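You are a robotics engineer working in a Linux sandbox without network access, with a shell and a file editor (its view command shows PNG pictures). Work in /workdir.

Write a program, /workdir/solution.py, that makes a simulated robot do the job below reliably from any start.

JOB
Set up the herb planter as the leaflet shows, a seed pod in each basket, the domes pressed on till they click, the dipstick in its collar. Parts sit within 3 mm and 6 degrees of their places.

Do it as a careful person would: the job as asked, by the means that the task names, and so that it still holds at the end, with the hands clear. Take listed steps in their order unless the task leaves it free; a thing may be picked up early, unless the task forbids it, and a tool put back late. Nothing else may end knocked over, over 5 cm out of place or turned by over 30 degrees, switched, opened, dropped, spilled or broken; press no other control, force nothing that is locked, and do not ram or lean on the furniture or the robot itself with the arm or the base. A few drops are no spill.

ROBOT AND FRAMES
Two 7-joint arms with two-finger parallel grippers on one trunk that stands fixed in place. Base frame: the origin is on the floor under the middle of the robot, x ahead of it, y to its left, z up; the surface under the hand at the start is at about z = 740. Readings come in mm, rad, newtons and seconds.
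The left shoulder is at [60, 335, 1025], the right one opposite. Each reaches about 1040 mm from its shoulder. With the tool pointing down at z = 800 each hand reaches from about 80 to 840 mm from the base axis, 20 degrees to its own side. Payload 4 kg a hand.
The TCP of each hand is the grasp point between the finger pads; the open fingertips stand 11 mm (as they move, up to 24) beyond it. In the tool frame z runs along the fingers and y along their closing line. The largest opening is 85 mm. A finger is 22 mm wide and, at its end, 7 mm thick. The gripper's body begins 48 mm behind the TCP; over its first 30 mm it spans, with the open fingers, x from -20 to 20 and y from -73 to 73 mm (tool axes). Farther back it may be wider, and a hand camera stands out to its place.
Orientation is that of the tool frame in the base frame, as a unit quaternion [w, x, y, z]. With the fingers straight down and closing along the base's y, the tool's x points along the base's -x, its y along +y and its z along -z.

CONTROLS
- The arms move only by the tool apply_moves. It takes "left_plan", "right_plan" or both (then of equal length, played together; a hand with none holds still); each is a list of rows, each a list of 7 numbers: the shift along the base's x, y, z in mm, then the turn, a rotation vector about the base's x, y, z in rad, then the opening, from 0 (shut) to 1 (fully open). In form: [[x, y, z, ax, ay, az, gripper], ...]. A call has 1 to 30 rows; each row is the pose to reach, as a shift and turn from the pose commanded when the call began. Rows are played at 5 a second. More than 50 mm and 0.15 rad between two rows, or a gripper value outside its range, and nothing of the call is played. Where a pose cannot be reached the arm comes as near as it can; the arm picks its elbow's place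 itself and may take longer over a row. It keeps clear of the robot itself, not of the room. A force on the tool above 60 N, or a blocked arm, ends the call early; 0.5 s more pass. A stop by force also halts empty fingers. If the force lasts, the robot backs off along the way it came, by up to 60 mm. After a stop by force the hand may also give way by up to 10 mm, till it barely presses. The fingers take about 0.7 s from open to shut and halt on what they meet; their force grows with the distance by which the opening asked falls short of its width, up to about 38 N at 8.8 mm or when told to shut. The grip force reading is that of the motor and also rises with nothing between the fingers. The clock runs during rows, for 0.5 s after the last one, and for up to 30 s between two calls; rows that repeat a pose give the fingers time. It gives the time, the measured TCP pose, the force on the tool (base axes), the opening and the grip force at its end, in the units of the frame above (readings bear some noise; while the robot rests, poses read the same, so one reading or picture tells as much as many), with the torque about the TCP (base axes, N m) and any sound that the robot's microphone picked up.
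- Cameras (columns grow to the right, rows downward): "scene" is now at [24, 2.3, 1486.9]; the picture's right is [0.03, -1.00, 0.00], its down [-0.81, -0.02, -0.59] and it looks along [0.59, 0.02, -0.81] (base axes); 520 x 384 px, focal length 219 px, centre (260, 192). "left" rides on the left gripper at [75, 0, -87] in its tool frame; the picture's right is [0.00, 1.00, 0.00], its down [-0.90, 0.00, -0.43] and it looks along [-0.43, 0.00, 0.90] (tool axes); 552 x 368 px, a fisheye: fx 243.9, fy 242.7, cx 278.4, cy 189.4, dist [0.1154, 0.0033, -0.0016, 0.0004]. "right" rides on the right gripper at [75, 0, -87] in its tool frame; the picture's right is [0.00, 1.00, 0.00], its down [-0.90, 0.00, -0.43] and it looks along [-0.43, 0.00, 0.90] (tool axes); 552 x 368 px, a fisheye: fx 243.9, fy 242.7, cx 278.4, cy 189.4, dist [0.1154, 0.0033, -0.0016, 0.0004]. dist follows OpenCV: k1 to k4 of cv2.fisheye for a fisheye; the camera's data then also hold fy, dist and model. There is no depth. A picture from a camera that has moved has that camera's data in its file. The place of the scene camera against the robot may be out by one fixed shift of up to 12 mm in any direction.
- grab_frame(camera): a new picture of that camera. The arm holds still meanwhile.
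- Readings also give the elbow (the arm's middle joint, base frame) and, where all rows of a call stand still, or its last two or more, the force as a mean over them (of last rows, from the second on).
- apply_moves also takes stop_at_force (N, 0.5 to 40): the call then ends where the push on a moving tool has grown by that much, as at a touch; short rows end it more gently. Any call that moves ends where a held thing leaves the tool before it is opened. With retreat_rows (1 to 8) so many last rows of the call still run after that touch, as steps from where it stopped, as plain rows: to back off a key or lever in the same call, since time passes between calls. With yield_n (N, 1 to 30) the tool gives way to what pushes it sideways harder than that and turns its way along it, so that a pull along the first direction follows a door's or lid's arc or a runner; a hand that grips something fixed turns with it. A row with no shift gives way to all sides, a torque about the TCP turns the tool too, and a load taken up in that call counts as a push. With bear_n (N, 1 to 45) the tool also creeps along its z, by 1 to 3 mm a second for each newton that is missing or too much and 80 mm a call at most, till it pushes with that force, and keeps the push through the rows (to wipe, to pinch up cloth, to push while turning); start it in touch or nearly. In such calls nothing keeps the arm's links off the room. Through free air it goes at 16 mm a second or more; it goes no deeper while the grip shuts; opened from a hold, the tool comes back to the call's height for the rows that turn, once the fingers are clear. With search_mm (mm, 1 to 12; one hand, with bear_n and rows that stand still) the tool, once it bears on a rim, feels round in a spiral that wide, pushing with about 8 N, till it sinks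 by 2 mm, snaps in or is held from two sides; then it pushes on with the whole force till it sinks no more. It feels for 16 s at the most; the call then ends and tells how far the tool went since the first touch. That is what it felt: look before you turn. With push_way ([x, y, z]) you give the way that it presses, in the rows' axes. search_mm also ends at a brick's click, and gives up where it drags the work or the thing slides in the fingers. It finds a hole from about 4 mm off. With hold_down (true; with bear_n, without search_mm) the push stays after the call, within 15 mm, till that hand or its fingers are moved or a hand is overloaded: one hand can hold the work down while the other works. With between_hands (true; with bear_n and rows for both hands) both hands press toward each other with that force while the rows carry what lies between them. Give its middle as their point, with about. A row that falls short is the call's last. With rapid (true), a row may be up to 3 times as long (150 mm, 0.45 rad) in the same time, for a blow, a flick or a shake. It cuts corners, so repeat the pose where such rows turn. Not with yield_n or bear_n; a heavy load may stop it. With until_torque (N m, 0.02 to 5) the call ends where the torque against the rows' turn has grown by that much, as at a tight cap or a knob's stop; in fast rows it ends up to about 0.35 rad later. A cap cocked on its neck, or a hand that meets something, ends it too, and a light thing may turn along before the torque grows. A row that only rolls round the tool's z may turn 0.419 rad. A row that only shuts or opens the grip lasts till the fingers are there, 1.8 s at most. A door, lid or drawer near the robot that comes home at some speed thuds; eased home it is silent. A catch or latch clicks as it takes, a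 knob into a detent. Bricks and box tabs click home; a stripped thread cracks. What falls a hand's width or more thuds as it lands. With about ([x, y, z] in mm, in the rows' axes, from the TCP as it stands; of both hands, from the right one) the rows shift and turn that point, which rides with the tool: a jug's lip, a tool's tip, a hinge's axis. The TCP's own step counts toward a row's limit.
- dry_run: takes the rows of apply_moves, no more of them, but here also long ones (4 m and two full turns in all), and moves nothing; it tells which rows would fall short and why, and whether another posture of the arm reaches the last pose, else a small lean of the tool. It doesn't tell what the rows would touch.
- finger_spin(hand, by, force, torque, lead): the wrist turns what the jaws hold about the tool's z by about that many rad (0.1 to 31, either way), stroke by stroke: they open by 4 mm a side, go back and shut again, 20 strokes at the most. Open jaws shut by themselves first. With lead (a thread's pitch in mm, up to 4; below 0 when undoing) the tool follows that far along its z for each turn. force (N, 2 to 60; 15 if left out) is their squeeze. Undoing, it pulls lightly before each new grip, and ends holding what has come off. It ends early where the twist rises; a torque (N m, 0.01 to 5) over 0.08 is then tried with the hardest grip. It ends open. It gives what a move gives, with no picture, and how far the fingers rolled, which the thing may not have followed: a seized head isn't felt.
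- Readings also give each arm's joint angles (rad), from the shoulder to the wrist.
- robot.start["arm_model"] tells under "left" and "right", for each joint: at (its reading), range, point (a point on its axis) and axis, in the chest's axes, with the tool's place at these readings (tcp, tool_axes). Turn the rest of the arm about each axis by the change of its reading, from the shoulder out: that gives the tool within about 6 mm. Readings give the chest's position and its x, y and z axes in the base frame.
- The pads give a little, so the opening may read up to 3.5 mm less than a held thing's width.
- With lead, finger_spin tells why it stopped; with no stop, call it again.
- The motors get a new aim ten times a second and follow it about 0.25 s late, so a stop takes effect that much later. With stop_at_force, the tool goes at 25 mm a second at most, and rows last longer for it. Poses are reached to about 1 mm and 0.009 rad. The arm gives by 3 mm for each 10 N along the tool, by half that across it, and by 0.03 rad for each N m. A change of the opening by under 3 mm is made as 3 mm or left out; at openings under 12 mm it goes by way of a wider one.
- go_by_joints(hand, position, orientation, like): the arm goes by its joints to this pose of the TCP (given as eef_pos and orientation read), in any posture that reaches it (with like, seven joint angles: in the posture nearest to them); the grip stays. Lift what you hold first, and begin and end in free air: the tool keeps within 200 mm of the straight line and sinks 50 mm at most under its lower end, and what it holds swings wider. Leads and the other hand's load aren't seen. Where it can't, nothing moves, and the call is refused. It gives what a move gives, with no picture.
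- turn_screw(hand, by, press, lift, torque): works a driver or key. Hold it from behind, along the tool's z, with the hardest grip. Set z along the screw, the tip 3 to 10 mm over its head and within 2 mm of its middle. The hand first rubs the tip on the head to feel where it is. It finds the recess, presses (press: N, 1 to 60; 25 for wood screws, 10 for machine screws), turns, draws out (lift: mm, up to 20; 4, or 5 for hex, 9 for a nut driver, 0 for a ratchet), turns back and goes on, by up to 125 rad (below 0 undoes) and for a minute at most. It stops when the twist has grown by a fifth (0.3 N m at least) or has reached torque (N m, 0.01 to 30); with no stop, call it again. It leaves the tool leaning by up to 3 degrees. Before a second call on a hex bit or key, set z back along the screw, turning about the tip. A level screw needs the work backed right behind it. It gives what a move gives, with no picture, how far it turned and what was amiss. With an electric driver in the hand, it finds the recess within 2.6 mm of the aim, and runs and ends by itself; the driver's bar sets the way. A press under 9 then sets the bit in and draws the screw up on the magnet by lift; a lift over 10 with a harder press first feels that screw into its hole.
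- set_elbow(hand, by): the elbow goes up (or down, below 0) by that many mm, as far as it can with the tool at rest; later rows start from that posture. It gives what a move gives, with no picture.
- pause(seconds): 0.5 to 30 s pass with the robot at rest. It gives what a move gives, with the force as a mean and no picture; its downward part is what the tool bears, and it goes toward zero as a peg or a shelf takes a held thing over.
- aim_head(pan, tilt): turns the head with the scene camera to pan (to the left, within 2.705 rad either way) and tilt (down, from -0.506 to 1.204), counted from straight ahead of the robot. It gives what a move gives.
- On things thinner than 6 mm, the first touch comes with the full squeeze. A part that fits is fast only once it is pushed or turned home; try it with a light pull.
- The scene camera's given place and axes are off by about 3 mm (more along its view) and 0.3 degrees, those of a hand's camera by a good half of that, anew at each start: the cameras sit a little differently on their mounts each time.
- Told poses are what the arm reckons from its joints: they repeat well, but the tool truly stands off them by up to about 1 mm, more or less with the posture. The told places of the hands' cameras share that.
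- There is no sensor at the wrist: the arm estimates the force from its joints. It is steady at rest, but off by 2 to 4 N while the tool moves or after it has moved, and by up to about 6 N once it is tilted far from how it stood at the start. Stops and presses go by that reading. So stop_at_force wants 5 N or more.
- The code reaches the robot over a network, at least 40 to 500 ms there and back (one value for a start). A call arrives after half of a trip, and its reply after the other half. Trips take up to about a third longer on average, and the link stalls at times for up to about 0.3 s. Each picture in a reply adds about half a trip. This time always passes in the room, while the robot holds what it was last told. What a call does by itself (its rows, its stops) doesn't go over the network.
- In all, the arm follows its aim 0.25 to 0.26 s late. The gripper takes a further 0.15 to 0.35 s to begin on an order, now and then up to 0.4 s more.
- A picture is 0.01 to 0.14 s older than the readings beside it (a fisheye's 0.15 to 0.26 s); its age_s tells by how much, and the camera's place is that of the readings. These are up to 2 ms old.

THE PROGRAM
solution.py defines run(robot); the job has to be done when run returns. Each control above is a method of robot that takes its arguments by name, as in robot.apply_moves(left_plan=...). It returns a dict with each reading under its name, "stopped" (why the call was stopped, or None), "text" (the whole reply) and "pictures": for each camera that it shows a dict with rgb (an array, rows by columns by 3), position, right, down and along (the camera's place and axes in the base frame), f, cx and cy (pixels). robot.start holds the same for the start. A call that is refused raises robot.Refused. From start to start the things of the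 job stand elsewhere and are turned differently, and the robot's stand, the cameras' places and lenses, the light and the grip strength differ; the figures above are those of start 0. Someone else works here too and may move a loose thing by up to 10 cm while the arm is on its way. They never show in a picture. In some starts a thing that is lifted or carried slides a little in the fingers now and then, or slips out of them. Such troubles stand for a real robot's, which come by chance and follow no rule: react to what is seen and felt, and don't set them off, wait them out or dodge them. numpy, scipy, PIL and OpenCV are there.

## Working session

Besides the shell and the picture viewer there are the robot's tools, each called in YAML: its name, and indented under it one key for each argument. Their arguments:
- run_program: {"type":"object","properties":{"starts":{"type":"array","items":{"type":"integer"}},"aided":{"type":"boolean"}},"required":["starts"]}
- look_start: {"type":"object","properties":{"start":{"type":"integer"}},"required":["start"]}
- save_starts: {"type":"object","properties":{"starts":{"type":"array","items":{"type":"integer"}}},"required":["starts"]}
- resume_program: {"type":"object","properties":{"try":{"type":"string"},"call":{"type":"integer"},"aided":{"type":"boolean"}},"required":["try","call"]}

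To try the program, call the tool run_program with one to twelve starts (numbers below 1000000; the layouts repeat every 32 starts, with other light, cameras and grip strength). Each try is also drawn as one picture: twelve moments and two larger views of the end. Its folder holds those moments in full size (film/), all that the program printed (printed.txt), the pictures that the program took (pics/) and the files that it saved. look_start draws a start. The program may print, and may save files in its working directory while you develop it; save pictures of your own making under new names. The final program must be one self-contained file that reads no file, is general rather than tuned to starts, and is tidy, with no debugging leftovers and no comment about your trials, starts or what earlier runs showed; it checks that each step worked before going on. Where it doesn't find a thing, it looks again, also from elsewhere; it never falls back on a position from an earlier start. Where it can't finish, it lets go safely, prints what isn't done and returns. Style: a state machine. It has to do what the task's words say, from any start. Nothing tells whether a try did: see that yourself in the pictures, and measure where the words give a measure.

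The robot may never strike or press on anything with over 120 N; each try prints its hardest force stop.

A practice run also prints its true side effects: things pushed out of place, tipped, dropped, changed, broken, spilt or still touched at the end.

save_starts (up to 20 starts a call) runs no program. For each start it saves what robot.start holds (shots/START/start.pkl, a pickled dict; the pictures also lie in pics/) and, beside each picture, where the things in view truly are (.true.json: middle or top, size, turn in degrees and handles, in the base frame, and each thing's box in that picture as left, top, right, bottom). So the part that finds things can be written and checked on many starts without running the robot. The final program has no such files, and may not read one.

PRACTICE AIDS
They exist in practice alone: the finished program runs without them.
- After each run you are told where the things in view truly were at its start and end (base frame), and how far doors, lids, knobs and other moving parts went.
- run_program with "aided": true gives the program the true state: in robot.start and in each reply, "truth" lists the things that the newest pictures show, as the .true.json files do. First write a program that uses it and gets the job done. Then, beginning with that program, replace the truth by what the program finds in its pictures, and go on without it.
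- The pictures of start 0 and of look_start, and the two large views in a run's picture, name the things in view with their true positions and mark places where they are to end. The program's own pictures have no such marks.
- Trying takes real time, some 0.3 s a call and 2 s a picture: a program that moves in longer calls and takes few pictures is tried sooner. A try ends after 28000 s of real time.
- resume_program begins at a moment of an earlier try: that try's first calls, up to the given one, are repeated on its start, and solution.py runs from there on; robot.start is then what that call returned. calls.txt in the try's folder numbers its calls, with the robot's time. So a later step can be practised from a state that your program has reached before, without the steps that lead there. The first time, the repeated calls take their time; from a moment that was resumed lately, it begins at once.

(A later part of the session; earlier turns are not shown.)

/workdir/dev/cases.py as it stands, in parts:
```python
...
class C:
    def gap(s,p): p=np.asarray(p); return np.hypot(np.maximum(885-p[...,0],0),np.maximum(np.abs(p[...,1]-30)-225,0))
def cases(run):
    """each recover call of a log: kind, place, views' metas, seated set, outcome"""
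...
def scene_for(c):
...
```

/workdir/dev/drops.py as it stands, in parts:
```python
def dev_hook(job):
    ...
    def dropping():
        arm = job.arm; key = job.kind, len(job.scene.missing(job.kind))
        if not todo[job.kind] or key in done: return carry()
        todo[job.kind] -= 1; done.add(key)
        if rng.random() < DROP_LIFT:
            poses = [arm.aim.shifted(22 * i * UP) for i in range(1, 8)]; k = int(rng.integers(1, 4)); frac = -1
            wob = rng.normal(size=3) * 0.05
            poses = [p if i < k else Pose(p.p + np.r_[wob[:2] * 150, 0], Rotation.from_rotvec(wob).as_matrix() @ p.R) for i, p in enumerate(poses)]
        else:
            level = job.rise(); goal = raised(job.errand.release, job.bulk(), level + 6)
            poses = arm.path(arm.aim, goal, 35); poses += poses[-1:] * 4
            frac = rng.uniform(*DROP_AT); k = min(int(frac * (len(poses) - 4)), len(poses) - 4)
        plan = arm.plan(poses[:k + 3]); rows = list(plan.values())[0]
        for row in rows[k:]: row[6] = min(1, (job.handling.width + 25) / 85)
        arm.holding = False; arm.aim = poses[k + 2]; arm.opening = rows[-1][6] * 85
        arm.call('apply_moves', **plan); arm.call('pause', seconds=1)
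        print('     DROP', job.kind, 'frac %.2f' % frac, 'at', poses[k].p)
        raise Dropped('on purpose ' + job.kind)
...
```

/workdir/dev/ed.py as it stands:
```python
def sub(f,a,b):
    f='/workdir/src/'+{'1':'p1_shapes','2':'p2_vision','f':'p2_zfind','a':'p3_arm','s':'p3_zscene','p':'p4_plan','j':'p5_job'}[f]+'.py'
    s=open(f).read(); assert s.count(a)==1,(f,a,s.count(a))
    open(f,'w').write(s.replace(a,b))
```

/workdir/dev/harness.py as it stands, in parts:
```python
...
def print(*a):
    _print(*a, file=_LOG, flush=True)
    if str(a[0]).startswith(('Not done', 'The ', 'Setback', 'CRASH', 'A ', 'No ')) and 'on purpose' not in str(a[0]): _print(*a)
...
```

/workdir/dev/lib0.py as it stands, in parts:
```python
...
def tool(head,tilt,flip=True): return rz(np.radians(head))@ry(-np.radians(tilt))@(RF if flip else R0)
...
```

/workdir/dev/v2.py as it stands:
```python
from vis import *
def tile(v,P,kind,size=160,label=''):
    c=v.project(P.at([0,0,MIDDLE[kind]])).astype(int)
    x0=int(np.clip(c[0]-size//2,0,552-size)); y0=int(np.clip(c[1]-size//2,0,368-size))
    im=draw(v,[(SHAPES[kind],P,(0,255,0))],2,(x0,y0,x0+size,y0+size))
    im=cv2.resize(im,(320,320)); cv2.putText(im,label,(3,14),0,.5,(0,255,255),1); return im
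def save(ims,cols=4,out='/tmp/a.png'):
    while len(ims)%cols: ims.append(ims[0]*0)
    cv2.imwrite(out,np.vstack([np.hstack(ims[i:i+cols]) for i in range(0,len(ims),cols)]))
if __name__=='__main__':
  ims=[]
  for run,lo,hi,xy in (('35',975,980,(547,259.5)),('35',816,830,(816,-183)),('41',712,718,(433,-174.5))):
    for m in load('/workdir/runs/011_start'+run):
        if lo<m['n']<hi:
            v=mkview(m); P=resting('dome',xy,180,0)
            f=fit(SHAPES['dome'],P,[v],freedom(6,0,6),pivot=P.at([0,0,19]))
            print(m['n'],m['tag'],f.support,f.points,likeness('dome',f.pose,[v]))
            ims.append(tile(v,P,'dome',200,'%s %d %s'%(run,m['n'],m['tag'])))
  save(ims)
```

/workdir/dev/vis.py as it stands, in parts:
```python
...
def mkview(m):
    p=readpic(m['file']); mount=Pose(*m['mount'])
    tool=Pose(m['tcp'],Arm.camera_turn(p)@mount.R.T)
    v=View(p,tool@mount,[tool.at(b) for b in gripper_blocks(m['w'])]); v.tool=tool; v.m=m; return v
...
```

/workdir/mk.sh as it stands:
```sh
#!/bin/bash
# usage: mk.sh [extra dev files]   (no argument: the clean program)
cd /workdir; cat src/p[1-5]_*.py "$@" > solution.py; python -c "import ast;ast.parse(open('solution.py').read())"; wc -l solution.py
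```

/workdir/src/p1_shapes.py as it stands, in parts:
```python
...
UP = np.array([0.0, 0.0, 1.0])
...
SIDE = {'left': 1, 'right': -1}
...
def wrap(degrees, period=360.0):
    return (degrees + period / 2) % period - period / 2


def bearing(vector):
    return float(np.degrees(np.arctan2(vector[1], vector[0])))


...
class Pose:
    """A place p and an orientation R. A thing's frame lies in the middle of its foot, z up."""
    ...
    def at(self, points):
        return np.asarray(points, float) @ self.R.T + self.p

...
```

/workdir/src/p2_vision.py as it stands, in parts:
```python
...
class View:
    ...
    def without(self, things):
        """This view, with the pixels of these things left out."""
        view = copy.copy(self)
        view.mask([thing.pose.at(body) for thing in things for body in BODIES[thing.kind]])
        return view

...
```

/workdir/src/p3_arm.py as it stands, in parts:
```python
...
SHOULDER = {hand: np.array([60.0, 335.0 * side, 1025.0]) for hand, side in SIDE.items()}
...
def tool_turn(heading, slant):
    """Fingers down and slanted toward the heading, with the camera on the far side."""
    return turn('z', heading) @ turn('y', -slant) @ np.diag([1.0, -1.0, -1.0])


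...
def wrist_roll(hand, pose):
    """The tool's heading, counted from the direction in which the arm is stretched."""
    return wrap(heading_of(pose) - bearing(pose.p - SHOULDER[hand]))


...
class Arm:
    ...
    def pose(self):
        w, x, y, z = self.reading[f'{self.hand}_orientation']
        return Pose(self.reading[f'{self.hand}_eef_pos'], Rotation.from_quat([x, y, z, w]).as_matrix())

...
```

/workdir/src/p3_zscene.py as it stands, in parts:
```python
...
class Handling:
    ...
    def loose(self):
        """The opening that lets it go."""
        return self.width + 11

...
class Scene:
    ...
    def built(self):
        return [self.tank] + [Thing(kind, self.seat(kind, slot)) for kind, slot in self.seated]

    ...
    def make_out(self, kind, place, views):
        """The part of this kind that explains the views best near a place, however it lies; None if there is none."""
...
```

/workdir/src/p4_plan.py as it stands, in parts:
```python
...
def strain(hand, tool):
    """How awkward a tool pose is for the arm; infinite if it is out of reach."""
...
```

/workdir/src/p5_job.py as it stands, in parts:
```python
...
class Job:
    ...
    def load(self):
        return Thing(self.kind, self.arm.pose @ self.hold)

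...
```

```bash
cd /workdir && awk '/^\[6[0-3][0-9] /{p=1} /^\[6[4-9][0-9] /{p=0} p' runs/014_start64/log.txt | grep "^\[\|DROP\|recover\|  ! " | cut -c1-170 | head; cat > dev/drops_cfg.txt <<'E'
E
sed -i 's/wob = rng.normal(size=3) \* 0.05/wob = rng.uniform(-1, 1, size=3) * 0.07/' dev/drops.py; rm dev/drops_cfg.txt; ./mk.sh dev/harness.py dev/drops.py
```

```text
[602 t829] insert 
[607 t837] release 
[611 t842] choose 
[613 t847] approach dipstick at [ 563.5 -343.4  828. ] lean 0 right head 29/74 slant 10 slot 0.0 cost 7.7
[616 t850] take 
[624 t861] back_off 
[624 t861] choose 
[624 t861] search 
     recover dipstick [476.4   8.8 762. ] 3 False False ([560.0, -324.0, 791.0], 744.0, 3, -24.0)
     recover dipstick [476.4   8.8 762. ] 3 False False ([560.0, -324.0, 791.0], 744.0, 3, -24.0)
1739 solution.py
```

run_program:
  starts: [66,67,73,74,75,76]
  aided: true

```text
start 66: the program ran to its end; ended at 1930 s after 1322 calls; force stops 0; side effects: none; picture: runs/015_start66/film.png
truly, at the start (base frame, mm): planter tank middle [595.0, 100.0, 775.0], turned -90.0 degrees; planter deck middle [728.0, 75.0, 758.0], turned 91.0 degrees; net basket middle [734.0, 293.0, 767.0], turned 98.0 degrees; peat seed pod middle [497.0, 99.0, 772.0], turned 0.0 degrees; net basket middle [519.0, 381.0, 767.0], turned -99.0 degrees; peat seed pod middle [550.0, 309.0, 772.0], turned 179.0 degrees; net basket middle [434.0, -2.0, 767.0], turned 146.0 degrees; peat seed pod middle [704.0, -329.0, 772.0], turned -105.0 degrees; net basket middle [471.0, -161.0, 767.0], turned 42.0 degrees; peat seed pod middle [821.0, -142.0, 772.0], turned -44.0 degrees; water dipstick middle [724.0, -152.0, 790.0], turned -74.0 degrees; seedling dome middle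 [616.0, 442.0, 758.0], turned 44.0 degrees; seedling dome middle [724.0, 525.0, 758.0], turned -56.0 degrees; seedling dome middle [443.0, -262.0, 758.0], turned 136.0 degrees; seedling dome middle [629.0, -207.0, 758.0], turned -95.0 degrees; dipstick holder middle [724.0, -152.0, 765.0], turned -74.0 degrees
truly, at the end (base frame, mm): planter tank middle [595.0, 100.0, 775.0], turned -90.0 degrees; planter deck middle [595.0, 101.0, 819.0], turned 90.0 degrees; net basket middle [595.0, 215.0, 800.0], turned 4.0 degrees; peat seed pod middle [596.0, 52.0, 809.0], turned 17.0 degrees; net basket middle [595.0, 150.0, 800.0], turned -52.0 degrees; peat seed pod middle [595.0, 214.0, 809.0], turned -27.0 degrees; net basket middle [595.0, -14.0, 800.0], turned 157.0 degrees; peat seed pod middle [594.0, -13.0, 809.0], turned -74.0 degrees; net basket middle [596.0, 51.0, 800.0], turned 56.0 degrees; peat seed pod middle [595.0, 152.0, 809.0], turned -22.0 degrees; water dipstick middle [595.0, 101.0, 807.0], turned 86.0 degrees; seedling dome middle [596.0, 51.0, 837.0], turned -159.0 degrees; seedling dome middle [595.0, 215.0, 837.0], turned -85.0 degrees; seedling dome middle [595.0, 150.0, 837.0], turned 72.0 degrees; seedling dome middle [595.0, -14.0, 837.0], turned -82.0 degrees
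Setback: the right arm does not reach its goal
The planter is set up.

start 67: the program ran to its end; ended at 1490 s after 1367 calls; force stops 0; side effects: none; picture: runs/015_start67/film.png
truly, at the start (base frame, mm): planter tank middle [595.0, 0.0, 775.0], turned -90.0 degrees; planter deck middle [750.0, 22.0, 758.0], turned 101.0 degrees; net basket middle [465.0, -12.0, 767.0], turned 102.0 degrees; peat seed pod middle [718.0, 369.0, 772.0], turned -28.0 degrees; net basket middle [474.0, 168.0, 767.0], turned -172.0 degrees; peat seed pod middle [427.0, 54.0, 772.0], turned -40.0 degrees; net basket middle [410.0, -306.0, 767.0], turned 120.0 degrees; peat seed pod middle [835.0, -211.0, 772.0], turned -115.0 degrees; net basket middle [827.0, -408.0, 767.0], turned -5.0 degrees; peat seed pod middle [514.0, -209.0, 772.0], turned -168.0 degrees; water dipstick middle [586.0, -275.0, 790.0], turned -115.0 degrees; seedling dome middle [783.0, 375.0, 758.0], turned -99.0 degrees; seedling dome middle [729.0, 238.0, 758.0], turned -179.0 degrees; seedling dome middle [743.0, -184.0, 758.0], turned -137.0 degrees; seedling dome middle [721.0, -292.0, 758.0], turned -129.0 degrees; dipstick holder middle [586.0, -275.0, 765.0], turned -115.0 degrees
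truly, at the end (base frame, mm): planter tank middle [593.0, -1.0, 775.0], turned -90.0 degrees; planter deck middle [593.0, -2.0, 819.0], turned 90.0 degrees; net basket middle [593.0, 48.0, 800.0], turned -148.0 degrees; peat seed pod middle [591.0, 112.0, 809.0], turned -54.0 degrees; net basket middle [592.0, 112.0, 800.0], turned 157.0 degrees; peat seed pod middle [593.0, 47.0, 809.0], turned -92.0 degrees; net basket middle [594.0, -116.0, 800.0], turned 136.0 degrees; peat seed pod middle [594.0, -51.0, 809.0], turned -93.0 degrees; net basket middle [594.0, -52.0, 800.0], turned 61.0 degrees; peat seed pod middle [594.0, -116.0, 809.0], turned -168.0 degrees; water dipstick middle [594.0, -2.0, 807.0], turned -163.0 degrees; seedling dome middle [592.0, 112.0, 837.0], turned -129.0 degrees; seedling dome middle [594.0, -52.0, 838.0], turned 111.0 degrees; seedling dome middle [594.0, -116.0, 837.0], turned -121.0 degrees; seedling dome middle [593.0, 48.0, 837.0], turned -50.0 degrees; dipstick holder middle [586.0, -275.0, 765.0], turned -115.0 degrees
Setback: the left arm does not reach its goal
Setback: the left arm does not reach its goal
Setback: the left arm does not reach its goal
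Setback: the left arm does not reach its goal
Setback: the left arm does not reach its goal
Setback: the left arm does not reach its goal
Setback: the left arm does not reach its goal
Setback: the left arm does not reach its goal
Setback: the left arm does not reach its goal
Setback: the left arm does not reach its goal
Setback: the left arm does not reach its goal
Setback: the left arm does not reach its goal
Setback: the left arm does not reach its goal
Setback: the left arm does not reach its goal
Setback: the left arm does not reach its goal
Setback: the left arm does not reach its goal
Setback: the left arm does not reach its goal
Setback: the left arm does not reach its goal
Setback: the left arm does not reach its goal
Setback: the left arm does not reach its goal
Setback: the left arm does not reach its goal
Setback: the left arm does not reach its goal
Setback: the left arm does not reach its goal
Not done: 1 x dome not clicked

start 73: the program ran to its end; ended at 1459 s after 1270 calls; force stops 0; side effects: none; picture: runs/015_start73/film.png
truly, at the start (base frame, mm): planter tank middle [489.0, -43.0, 775.0], turned -155.0 degrees; planter deck middle [746.0, 23.0, 758.0], turned -87.0 degrees; net basket middle [670.0, 374.0, 767.0], turned -61.0 degrees; peat seed pod middle [462.0, 267.0, 772.0], turned 134.0 degrees; net basket middle [631.0, 143.0, 767.0], turned -163.0 degrees; peat seed pod middle [670.0, 209.0, 772.0], turned -24.0 degrees; net basket middle [485.0, -315.0, 767.0], turned -5.0 degrees; peat seed pod middle [683.0, -194.0, 772.0], turned -122.0 degrees; net basket middle [585.0, -506.0, 767.0], turned -93.0 degrees; peat seed pod middle [890.0, -328.0, 772.0], turned -83.0 degrees; water dipstick middle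 [740.0, -337.0, 790.0], turned -77.0 degrees; seedling dome middle [751.0, 248.0, 758.0], turned -144.0 degrees; seedling dome middle [767.0, 374.0, 758.0], turned 133.0 degrees; seedling dome middle [473.0, -201.0, 758.0], turned -136.0 degrees; seedling dome middle [826.0, -420.0, 758.0], turned 70.0 degrees
truly, at the end (base frame, mm): planter tank middle [488.0, -43.0, 775.0], turned -154.0 degrees; planter deck middle [488.0, -44.0, 819.0], turned -155.0 degrees; net basket middle [592.0, 5.0, 800.0], turned -100.0 degrees; peat seed pod middle [386.0, -93.0, 809.0], turned 92.0 degrees; net basket middle [533.0, -23.0, 800.0], turned 146.0 degrees; peat seed pod middle [592.0, 7.0, 809.0], turned -30.0 degrees; net basket middle [442.0, -65.0, 800.0], turned 141.0 degrees; peat seed pod middle [444.0, -65.0, 809.0], turned -109.0 degrees; net basket middle [385.0, -93.0, 800.0], turned -38.0 degrees; peat seed pod middle [532.0, -23.0, 809.0], turned -34.0 degrees; water dipstick middle [487.0, -44.0, 807.0], turned -101.0 degrees; seedling dome middle [533.0, -23.0, 837.0], turned 86.0 degrees; seedling dome middle [385.0, -93.0, 837.0], turned 58.0 degrees; seedling dome middle [442.0, -65.0, 837.0], turned 78.0 degrees; seedling dome middle [592.0, 5.0, 837.0], turned 113.0 degrees; dipstick holder middle [740.0, -337.0, 765.0], turned -77.0 degrees
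Setback: the part slipped out of the fingers
Setback: the part slipped out of the fingers
Setback: the part slipped out of the fingers
The planter is set up.

start 74: the program ran to its end; ended at 1317 s after 943 calls; force stops 0; side effects: none; picture: runs/015_start74/film.png
truly, at the start (base frame, mm): planter tank middle [470.0, -38.0, 775.0], turned 179.0 degrees; planter deck middle [765.0, 65.0, 758.0], turned -95.0 degrees; net basket middle [455.0, 72.0, 767.0], turned -115.0 degrees; peat seed pod middle [384.0, 136.0, 772.0], turned -128.0 degrees; net basket middle [504.0, 242.0, 767.0], turned 38.0 degrees; peat seed pod middle [602.0, 68.0, 772.0], turned -160.0 degrees; net basket middle [798.0, -426.0, 767.0], turned -68.0 degrees; peat seed pod middle [482.0, -142.0, 772.0], turned 112.0 degrees; net basket middle [621.0, -176.0, 767.0], turned -2.0 degrees; peat seed pod middle [557.0, -481.0, 772.0], turned 175.0 degrees; water dipstick middle [798.0, -298.0, 790.0], turned -123.0 degrees; seedling dome middle [757.0, 324.0, 758.0], turned 56.0 degrees; seedling dome middle [627.0, 384.0, 758.0], turned 176.0 degrees; seedling dome middle [737.0, -140.0, 758.0], turned -157.0 degrees; seedling dome middle [402.0, -187.0, 758.0], turned 52.0 degrees; dipstick holder middle [798.0, -298.0, 765.0], turned -123.0 degrees
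truly, at the end (base frame, mm): planter tank middle [470.0, -38.0, 775.0], turned 179.0 degrees; planter deck middle [470.0, -38.0, 819.0], turned 179.0 degrees; net basket middle [520.0, -39.0, 800.0], turned -55.0 degrees; peat seed pod middle [421.0, -37.0, 809.0], turned -116.0 degrees; net basket middle [420.0, -37.0, 800.0], turned -38.0 degrees; peat seed pod middle [519.0, -39.0, 809.0], turned -126.0 degrees; net basket middle [357.0, -37.0, 800.0], turned 9.0 degrees; peat seed pod middle [583.0, -38.0, 809.0], turned 128.0 degrees; net basket middle [584.0, -39.0, 800.0], turned 15.0 degrees; peat seed pod middle [358.0, -38.0, 809.0], turned -131.0 degrees; water dipstick middle [470.0, -39.0, 807.0], turned -82.0 degrees; seedling dome middle [553.0, 252.0, 759.0], turned -77.0 degrees; seedling dome middle [584.0, -39.0, 837.0], turned 102.0 degrees; seedling dome middle [819.0, -249.0, 759.0], turned 22.0 degrees; seedling dome middle [357.0, -37.0, 837.0], turned 55.0 degrees; dipstick holder middle [798.0, -299.0, 765.0], turned -123.0 degrees
Setback: the part slipped out of the fingers
No dome can be taken where it is.
Not done: 2 x dome not seated

start 75: the program ran to its end; ended at 1288 s after 1064 calls; force stops 0; side effects: hp dome0 on the floor; picture: runs/015_start75/film.png
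truly, at the start (base frame, mm): planter tank middle [456.0, -123.0, 775.0], turned 45.0 degrees; planter deck middle [693.0, -38.0, 758.0], turned -87.0 degrees; net basket middle [684.0, 318.0, 767.0], turned 27.0 degrees; peat seed pod middle [701.0, 205.0, 772.0], turned 3.0 degrees; net basket middle [420.0, 77.0, 767.0], turned 173.0 degrees; peat seed pod middle [607.0, 158.0, 772.0], turned 44.0 degrees; net basket middle [578.0, -316.0, 767.0], turned -158.0 degrees; peat seed pod middle [843.0, -480.0, 772.0], turned 167.0 degrees; net basket middle [699.0, -486.0, 767.0], turned -79.0 degrees; peat seed pod middle [759.0, -265.0, 772.0], turned 105.0 degrees; water dipstick middle [621.0, -405.0, 790.0], turned -71.0 degrees; seedling dome middle [438.0, 203.0, 758.0], turned -120.0 degrees; seedling dome middle [878.0, 191.0, 758.0], turned -116.0 degrees; seedling dome middle [444.0, -444.0, 758.0], turned -36.0 degrees; seedling dome middle [872.0, -402.0, 758.0], turned 105.0 degrees; dipstick holder middle [621.0, -405.0, 765.0], turned -71.0 degrees
truly, at the end (base frame, mm): planter tank middle [457.0, -123.0, 775.0], turned 45.0 degrees; planter deck middle [457.0, -123.0, 819.0], turned -135.0 degrees; net basket middle [537.0, -42.0, 800.0], turned -78.0 degrees; peat seed pod middle [493.0, -86.0, 809.0], turned -45.0 degrees; net basket middle [493.0, -88.0, 800.0], turned 115.0 degrees; peat seed pod middle [537.0, -40.0, 809.0], turned 14.0 degrees; net basket middle [421.0, -159.0, 800.0], turned -127.0 degrees; peat seed pod middle [376.0, -203.0, 809.0], turned -102.0 degrees; net basket middle [377.0, -203.0, 800.0], turned 72.0 degrees; peat seed pod middle [420.0, -158.0, 809.0], turned 143.0 degrees; water dipstick middle [457.0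, -123.0, 807.0], turned -22.0 degrees; seedling dome middle [735.0, 93.0, 759.0], turned 29.0 degrees; seedling dome middle [421.0, -159.0, 837.0], turned -6.0 degrees; seedling dome middle [537.0, -42.0, 837.0], turned 164.0 degrees; dipstick holder middle [625.0, -407.0, 765.0], turned -72.0 degrees
A dome is not to be found.
Not done: 2 x dome not seated

start 76: the program ran to its end; ended at 451 s after 391 calls; force stops 0; side effects: none; picture: runs/015_start76/film.png
truly, at the start (base frame, mm): planter tank middle [639.0, 48.0, 775.0], turned -93.0 degrees; planter deck middle [771.0, 63.0, 758.0], turned -89.0 degrees; net basket middle [551.0, 375.0, 767.0], turned 48.0 degrees; peat seed pod middle [780.0, 352.0, 772.0], turned 56.0 degrees; net basket middle [636.0, 411.0, 767.0], turned -13.0 degrees; peat seed pod middle [703.0, 252.0, 772.0], turned -148.0 degrees; net basket middle [826.0, -372.0, 767.0], turned 174.0 degrees; peat seed pod middle [492.0, -38.0, 772.0], turned 176.0 degrees; net basket middle [643.0, -193.0, 767.0], turned 103.0 degrees; peat seed pod middle [744.0, -179.0, 772.0], turned -106.0 degrees; water dipstick middle [683.0, -373.0, 790.0], turned -80.0 degrees; seedling dome middle [512.0, 32.0, 758.0], turned -17.0 degrees; seedling dome middle [529.0, 160.0, 758.0], turned -4.0 degrees; seedling dome middle [786.0, -248.0, 758.0], turned 42.0 degrees; seedling dome middle [567.0, -343.0, 758.0], turned 170.0 degrees
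truly, at the end (base frame, mm): 
Setback: the part slipped out of the fingers
Setback: the part slipped out of the fingers
No basket can be taken where it is.
Not done: 2 x basket not seated, 4 x pod not seated, 1 x dipstick not seated, 4 x dome not seated
```

```bash
cd /workdir; grep -m1 -B22 -A14 "does not reach" runs/015_start67/log.txt | grep -v "suspects" | cut -c1-260; echo ...; tail -12 runs/015_start67/log.txt | cut -c1-260; echo == 66;  grep -m1 -B8 -A6 "does not reach" runs/015_start66/log.txt | cut -c1-260
```

```text
     trim left [ 0.3 -0.1  0. ] [ 0.   0.2 -0.3]
     lower short -0.2 drift [-0.1  0.7] z 769.3 F [1.3, 2.6, -0.5]
     track dome [562.4 288.8 762.6] 0.7
     grip 40 -> 42.0
[1254 t1375] carry 
     reaches True
     see_load grip pt [-1.2  0.5 14.9] foot [ 579.1 -107.6  874.5] lean 0.0  ([578.0, -107.0, 894.0], 875.0, 0, 114.0)
     see_planter (array([593.8,  -0.7, 800.2]), -89.99) ([593.0, -1.0, 775.0], 740.0, 0, -90.0)
     see_basket [593.6 -51.7 819. ] ([593.0, -53.0, 800.0], 773.0, 0, 61.0)
[1261 t1385] insert 
     see_load grip pt [-1.6  0.  15.8] foot [593.1 -53.1 846.1] lean 0.0  ([593.0, -52.0, 866.0], 847.0, 0, 114.0)
     trim left [-0.3  0.6 -0. ] [ 0.1 -0.1  0.2]
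     see_load grip pt [-1.6  0.1 15.8] foot [593.5 -51.5 844.9] lean 0.1  ([593.0, -51.0, 865.0], 846.0, 0, 114.0)
     trim left [0.9 0.1 0.6] [ 0.1 -0.  -0.2]
     lower short 0.5 drift [0.2 0.3] z 849.9 F [0.6, 1.2, 0.7]
[1270 t1394] release 
     grip 55 -> 55.5
     see_planter (array([593.5,  -0.5, 799.7]), -89.91) ([593.0, -1.0, 775.0], 740.0, 0, -90.0)
     see_seated dome 50.0 True ([594.0, -52.0, 838.0], 819.0, 0, 111.0)
[1274 t1397] choose 
[1274 t1397] press 
   ! 1275 apply_moves   left hand out of reach, approached as far as the arm canrow 19 (row 19: joint 7 at its end (1 is at the shoulder); short by 2.0 mm and 0.052 rad)
Setback: the left arm does not reach its goal
[1277 t1404] back_off 
[1277 t1404] choose 
[1277 t1404] press 
     grip 0.0 -> 0.0
   ! 1283 apply_moves   left hand out of reach, approached as far as the arm canrow 1 (row 1: joint 7 at its end (1 is at the shoulder); short by 4.0 mm and 0.052 rad)
   ! 1284 apply_moves   left hand out of reach, approached as far as the arm canrow 1 (row 1: joint 7 at its end (1 is at the shoulder); short by 4.0 mm and 0.052 rad)
Setback: the left arm does not reach its goal
[1284 t1410] back_off 
[1285 t1411] choose 
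[1285 t1411] press 
   ! 1286 apply_moves   left hand out of reach, approached as far as the arm canrow 1 (row 1: joint 7 at its end (1 is at the shoulder); short by 5.0 mm and 0.035 rad)
   ! 1287 apply_moves   left hand out of reach, approached as far as the arm canrow 1 (row 1: joint 7 at its end (1 is at the shoulder); short by 4.0 mm and 0.035 rad)
   ! 1288 apply_moves   left hand out of reach, approached as far as the arm canrow 1 (row 1: joint 7 at its end (1 is at the shoulder); short by 5.0 mm and 0.035 rad)
Setback: the left arm does not reach its goal
...
[1362 t1473] back_off 
[1362 t1473] choose 
[1362 t1473] press 
   ! 1363 apply_moves   left hand out of reach, approached as far as the arm canrow 1 (row 1: joint 7 at its end (1 is at the shoulder); short by 3.0 mm and 0.017 rad)
   ! 1364 apply_moves   left hand out of reach, approached as far as the arm canrow 1 (row 1: joint 7 at its end (1 is at the shoulder); short by 3.0 mm and 0.017 rad)
   ! 1365 apply_moves   left hand out of reach, approached as far as the arm canrow 1 (row 1: joint 7 at its end (1 is at the shoulder); short by 3.0 mm and 0.017 rad)
Setback: the left arm does not reach its goal
[1365 t1475] back_off 
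[1365 t1475] choose 
[1365 t1475] give_up 
[1365 t1475] finish 
Not done: 1 x dome not clicked
== 66
[607 t868] put_down 
     see_load grip pt [-2.3  0.1 14.8] foot [490.2 370.1 870. ] lean 86.7  ([465.0, 353.0, 872.0], 852.0, 86, -36.0)
   ! 611 dry_run   right hand would fall shortrow 4, 5 (row 4: joint 6, 7 at its end (1 is at the shoulder); short by 109.0 mm and 0.244 rad; another posture of the a
     reaches False
     reaches True
   ! 614 apply_moves   right hand out of reach, approached as far as the arm canrow 14 (row 14: joint 6, 7 at its end (1 is at the shoulder); short by 20.0 mm and 0.052 rad)
   ! 615 apply_moves   right hand out of reach, approached as far as the arm canrow 1 (row 1: joint 6, 7 at its end (1 is at the shoulder); short by 33.0 mm and 0.07 rad)
   ! 616 apply_moves   right hand out of reach, approached as far as the arm canrow 1 (row 1: joint 6, 7 at its end (1 is at the shoulder); short by 32.0 mm and 0.087 rad)
Setback: the right arm does not reach its goal
[616 t880] back_off 
[616 t880] put_down 
     see_load grip pt [-1.5 -0.1 14.1] foot [ 560.3 -166.   865.2] lean 19.5  ([556.0, -175.0, 893.0], 857.0, 20, 51.0)
   ! 619 dry_run   right hand would fall shortrow 1, 2 (row 1: joint 6, 7 at its end (1 is at the shoulder); short by 160.0 mm and 0.419 rad; another posture of the a
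     reaches False
   ! 620 dry_run   right hand would fall shortrow 1, 2 (row 1: joint 6, 7 at its end (1 is at the shoulder); short by 170.0 mm and 0.332 rad; another posture of the a
```

```bash
cd /workdir && for s in 74 75 76; do echo "== $s"; grep "DROP\|Setback\|True [bd]\|approach\|put_down\|^No \|^A \|reaches False" runs/015_start$s/log.txt | cut -c1-165 | uniq -c | tail -13; done
```

```text
== 74
      1 [799 t1129] put_down 
      1      recover dome [534.5 304.7 758. ] 3 True dom[534 305 758]L180/0@0.58 ([534.0, 305.0, 759.0], 740.0, 180, -135.0)
      1 [826 t1166] approach dome at [534.4 304.7 758. ] lean 180 left head -29/-125 slant 150 slot None cost 72.0
      1      recover dome [534.4 304.8 758. ] 3 True dom[534 305 758]L180/1@0.58 ([534.0, 305.0, 759.0], 740.0, 180, -135.0)
      1 [846 t1191] approach dome at [534.4 304.7 758. ] lean 180 left head -28/-125 slant 150 slot None cost 72.1
      1 [857 t1211] put_down 
      1      recover dome [558.4 287.3 762.6] 3 True dom[559 287 763]L89/-125@0.74 ([558.0, 287.0, 761.0], 731.0, 90, 145.0)
      1 [884 t1249] approach dome at [558.7 287.  762.6] lean 90 left head 54/-1 slant -30 slot -50.0 cost 38.0
      1      DROP dome frac -1.00 at [548.4 284.5 813.3]
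      1 Setback: on purpose dome
      1      recover dome [553.8 252.7 758. ] 3 True dom[554 252 758]L180/1@0.63 ([553.0, 252.0, 759.0], 740.0, 180, -77.0)
     25      reaches False
      1 No dome can be taken where it is.
== 75
      1      recover dome [380.7 317.4 762.6] 3 True dom[380 317 763]L89/-71@0.71 ([381.0, 317.0, 761.0], 740.0, 90, -161.0)
      1 [605 t735] approach dome at [ 445.1 -443.1  759. ] lean 0 right head 45/75 slant 30 slot -50.0 cost 8.7
      1 [640 t784] approach dome at [878.7 192.4 759. ] lean 0 left head -15/-75 slant 30 slot 113.5 cost 10.3
      1      DROP dome frac 0.51 at [674.9  59.8 909. ]
      1 Setback: on purpose dome
      1      recover dome [737.9  94.2 758. ] 3 True dom[736  92 758]L180/0@0.65 ([735.0, 93.0, 759.0], 740.0, 180, 29.0)
      1 [672 t824] approach dome at [ 872.6 -400.7  759. ] lean 0 right head 15/75 slant 30 slot 113.5 cost 12.0
      1 [709 t873] approach dome at [380.3 317.4 762.6] lean 90 left head -72/0 slant 60 slot -113.5 cost 32.1
      1      recover dome [382.2 315.6 762.6] 3 True dom[382 316 763]L89/-70@0.66 ([381.0, 317.0, 761.0], 740.0, 90, -161.0)
      1 [739 t913] approach dome at [381.6 316.2 762.6] lean 90 left head -71/0 slant 60 slot -113.5 cost 32.1
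      1      DROP dome frac 0.72 at [370.1 -74.2 907.8]
      1 Setback: on purpose dome
      1 A dome is not to be found.
== 76
      1 Setback: the part slipped out of the fingers
      1      recover basket [638.2 351.7 761.5] 3 True bas[638 352 761]L76/-93@0.78 ([638.0, 359.0, 760.0], 726.0, 76, -8.0)
      1 [187 t212] approach basket at [ 828.3 -369.7  776. ] lean 0 right head 12/57 slant 20 slot -113.5 cost 18.0
      1 [214 t247] approach basket at [638.1 351.6 761.5] lean 77 left head -94/-63 slant 60 slot 50.0 cost 27.8
      1      DROP basket frac 0.15 at [636.5 301.5 897.5]
      1 Setback: on purpose basket
      1      recover basket [661.5 223.2 759. ] 3 True bas[662 224 759]L180/-2@0.70 None
      1 [246 t280] approach basket at [ 649.7 -248.1  761.5] lean 77 right head -74/72 slant 70 slot 50.0 cost 39.8
      1 Setback: the part slipped out of the fingers
      1      recover basket [655. 197.] 3 True bas[659 227 759]L180/-4@0.65 None
      1 [355 t406] approach pod at [703.7 252.3 774. ] lean 0 left head -3/-32 slant 10 slot None cost 1.6
      1 [366 t420] put_down 
      1 No basket can be taken where it is.
```

```bash
cd /workdir && sed -n '/\[246 t280\]/,/\[355 t406\]/p' runs/015_start76/log.txt | grep -v "reaches\|trim" | cut -c1-190 | head -34; grep "dry_run" runs/015_start74/log.txt | tail -25 | cut -c12-150 | sed 's/short by.*//' | sort | uniq -c
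```

```text
[246 t280] approach basket at [ 649.7 -248.1  761.5] lean 77 right head -74/72 slant 70 slot 50.0 cost 39.8
     note_parts pod[ 745 -176  774]@0.81 dom[ 568 -343  759]@0.75 dom[ 786 -247  759]@0.63
     track basket [ 649.7 -250.7  761.5] 2.6
[249 t286] take 
     track basket [ 649.3 -250.3  761.5] 0.6
     lower short -0.1 drift [0.  0.3] z 776.8 F [-1.1, 0.1, 2.2]
     track basket [ 649.3 -249.7  761.5] 0.6
     grip 43 -> 47.2
[257 t295] carry 
   ! 261 apply_moves thud stopped in row 4 (right hand): the held thing left the tool; the comma
Setback: the part slipped out of the fingers
[261 t299] search 
     suspects basket from [ 613. -205. 1050.] [array([718., -34.])]
     recover basket [717.7 -34.2 761.5] 3 False False None
     suspects basket from [ 600. -259. 1050.] [array([718., -34.])]
     suspects basket from [ 801. -258. 1050.] [array([718., -44.])]
     suspects basket from [ 600.    1. 1050.] [array([719., -34.]), array([634.,   2.]), array([637.,  92.]), array([688., -25.]), array([649.,   8.]), array([649., 122.]), array([637.,  -0.
     see_seated basket -50.0 False None
     recover basket [634.   2.] 3 False False None
     see_seated basket 50.0 False None
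     recover basket [637.  92.] 3 False False None
     recover basket [688. -25.] 3 False False None
     see_seated basket 50.0 False None
     recover basket [649. 122.] 3 False False None
     suspects basket from [ 640.   50. 1050.] [array([637.,   5.]), array([640.,  95.]), array([655., 197.]), array([694.,  -1.]), array([637., -10.]), array([640., 113.]), array([641., 100.
     recover basket [655. 197.] 3 True bas[659 227 759]L180/-4@0.65 None
[353 t399] choose 
[355 t406] approach pod at [703.7 252.3 774. ] lean 0 left head -3/-32 slant 10 slot None cost 1.6
      3 y_run   left hand would fall shortrow 1, 2, 3, 4 (row 1: joint 6, 7 at its end (1 is at the shoulder); 
      3 y_run   left hand would fall shortrow 1, 2, 3, 4, 5, 10 (row 1: joint 6, 7 at its end (1 is at the shoulder); 
      4 y_run   left hand would fall shortrow 1, 2, 3, 4, 5, 6, 7, 8 (row 1: joint 6, 7 at its end (1 is at the shoulder); 
      2 y_run   left hand would fall shortrow 1, 2, 3, 4, 5, 6, 7, 8, 9 (row 1: joint 6, 7 at its end (1 is at the shoulder); 
      1 y_run   left hand would fall shortrow 10, 11, 12 (row 10: joint 7 at its end (1 is at the shoulder); 
      2 y_run   left hand would fall shortrow 10, 11, 12, 13 (row 10: joint 7 at its end (1 is at the shoulder); 
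      1 y_run   left hand would fall shortrow 2, 3, 4, 5, 6, 7, 8 (row 2: joint 6, 7 at its end (1 is at the shoulder); 
      1 y_run   left hand would fall shortrow 2, 3, 4, 9 (row 2: joint 6, 7 at its end (1 is at the shoulder); 
      1 y_run   left hand would fall shortrow 5, 6, 7, 8, 9 (row 5: joint 6, 7 at its end (1 is at the shoulder); 
      2 y_run   left hand would fall shortrow 6, 7, 8, 9 (row 6: joint 7 at its end (1 is at the shoulder); 
      1 y_run   left hand would fall shortrow 7, 8, 9, 10 (row 7: joint 7 at its end (1 is at the shoulder); 
      2 y_run   left hand would fall shortrow 8, 9, 10, 11 (row 8: joint 7 at its end (1 is at the shoulder); 
      1 y_run   left hand would fall shortrow 9 (row 9: joint 7 at its end (1 is at the shoulder); 
      1 y_run   left hand would fall shortrow 9, 10 (row 9: joint 6 at its end (1 is at the shoulder); 
```

View /workdir/runs/015_start76/film/11_451s.png

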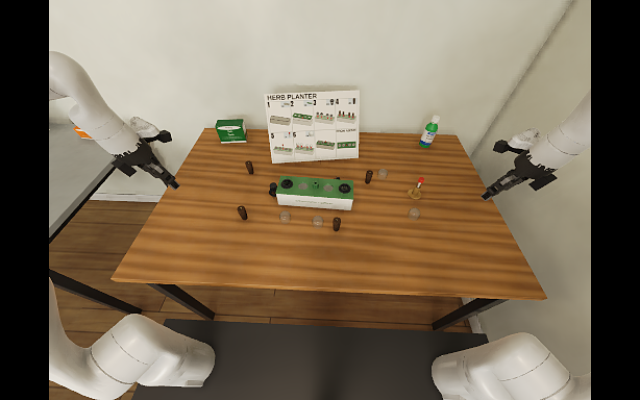

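```bash
cd /workdir && python - <<'E'
import pickle,numpy as np
s=pickle.load(open('shots/0/start.pkl','rb')); m=s['arm_model']['left']
print(type(m), list(m.keys()) if isinstance(m,dict) else len(m))
for k,v in m.items():
    if isinstance(v,list) and isinstance(v[0],dict):
        for j in v: print(j)
    else: print(k,v)
E
```

```text
<class 'dict'> ['at', 'range', 'point', 'axis', 'slides', 'tcp', 'tool_axes']
at [0.00314, 0.25709, -0.54908, 1.42349, 0.13334, 1.49837, 2.5953]
range [[-3.05433, 3.05433], [-2.19911, 2.19911], [-3.05433, 3.05433], [0.03491, 2.53073], [-3.05433, 3.05433], [-2.04204, 2.04204], [-3.05433, 3.05433]]
point [[60.0, 330.0, -128.4], [60.0, 335.4, 0.0], [113.5, 341.6, 203.5], [163.8, 336.0, 407.8], [338.1, 222.4, 393.5], [428.2, 167.3, 385.8], [428.1, 167.1, 218.3]]
axis [[0.0, 0.0, -1.0], [0.0031, 1.0, 0.0], [0.2543, -0.0008, 0.9671], [0.5074, 0.8514, -0.1327], [0.8517, -0.519, -0.0727], [0.5203, 0.854, -0.0001], [-0.0003, 0.0001, -1.0]]
slides [False, False, False, False, False, False, False]
tcp [428.0, 167.1, 76.3]
tool_axes [[-1.0, 0.001, 0.0003], [0.001, 1.0, 0.0001], [-0.0003, 0.0001, -1.0]]
```

```bash
cd /workdir/dev && cat > v6.py <<'E'
from cases import *
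c=[c for c in cases('/workdir/runs/015_start76') if gap(c['place'],(718,-34))<5][0]
sc,_=scene_for(c); views=[mkview(m) for m in c['ms']]
th=sc.make_out('basket',c['place'],views); print(th.middle,th.pose.lean,bearing(th.pose.axis),th.score)
ims=[]
for v in views:
    v2=v.without(sc.built()); im=tile(v,th.pose,'basket',130,str(v.camera.p.round())); ims.append(im)
save(ims,3)
E
python v6.py
```

```text
[718.1 -35.  760.4] 79.47859874424337 -72.88609853023151 0.42697314952186305
```

View /tmp/a.png

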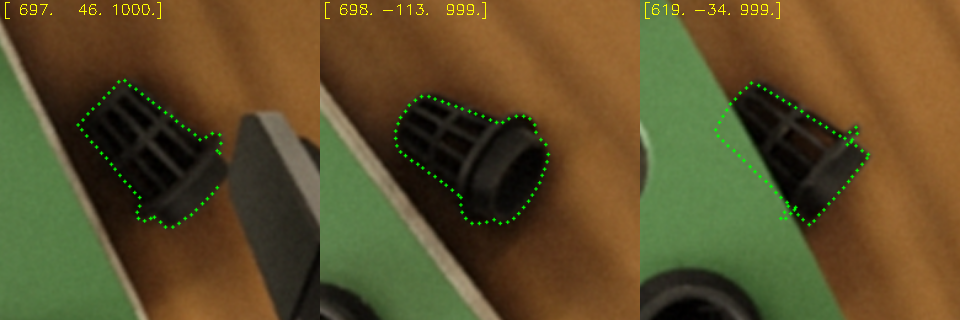

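```bash
cd /workdir/dev && python - <<'E'
from ed import sub
# duplicates
sub('s','''        self.loose.append(thing)
        return True
''','''        twins = [other for other in self.loose if np.linalg.norm(other.middle - thing.middle) < 22]
        self.loose = [other for other in self.loose if other not in twins] + [thing]
        return all(other.kind != kind for other in twins)
''')
# wrist model
sub('p','''    bend = np.degrees(np.arccos(np.clip((wrist - elbow) @ tool.axis / fore, -1, 1)))
    return (max(0, 25 - bend) / 5 + max(0, bend - 100) / 3 + max(0, span - 675) / 8 + max(0, 340 - span) / 15
            + abs(roll + 30 * SIDE[hand]) / 60)
''','''    bend = np.degrees(np.arccos(np.clip((wrist - elbow) @ tool.axis / fore, -1, 1)))
    hinge = np.cross(wrist - elbow, tool.axis)
    twist = abs(roll + wrap(np.degrees(np.arctan2(-hinge @ tool.R[:, 0], -hinge @ tool.R[:, 1])) - roll))
    if twist > 160 or bend > 113:
        return np.inf
    return (max(0, 25 - bend) / 5 + max(0, bend - 100) / 3 + max(0, twist - 125) / 3 + max(0, span - 675) / 8
            + max(0, 340 - span) / 15 + abs(roll + 30 * SIDE[hand]) / 60)
''')
E
python - <<'E'
import glob
for f in sorted(glob.glob('/workdir/src/p[1-4]_*.py')): exec(open(f).read())
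def j(hand,tool):
    upper, fore = 420.0, 314.0
    wrist = tool.at([0, 0, -310]) - SHOULDER[hand]
    span, roll = np.linalg.norm(wrist), wrist_roll(hand, tool)
    out = wrist / span; over = UP - out * out[2]
    foot = (upper ** 2 + span ** 2 - fore ** 2) / (2 * span)
    elbow = out * foot + over / np.linalg.norm(over) * np.sqrt(upper ** 2 - foot ** 2)
    hinge = np.cross(wrist - elbow, tool.axis)
    return round(roll), round(np.degrees(np.arctan2(-hinge @ tool.R[:, 0], -hinge @ tool.R[:, 1]))), round(np.degrees(np.arccos((wrist - elbow) @ tool.axis / fore))), round(strain(hand,tool),1)
for h,s in ((0,0),(-60,0),(60,0),(-125,0),(-125,30),(-125,60),(-90,60),(100,30),(-150,30)): print(h,s,j('left',Pose([560,280,770],tool_turn(h,s))))
E
```

```text
0 0 (6, -6, 40, 0.6)
-60 0 (-54, 54, 40, 0.4)
60 0 (66, -66, 40, 1.6)
-125 0 (-119, 119, 40, inf)
-125 30 (-119, 144, 71, inf)
-125 60 (-119, 146, 105, inf)
-90 60 (-84, 151, 75, inf)
100 30 (106, -138, 64, inf)
-150 30 (-144, 157, 83, inf)
```

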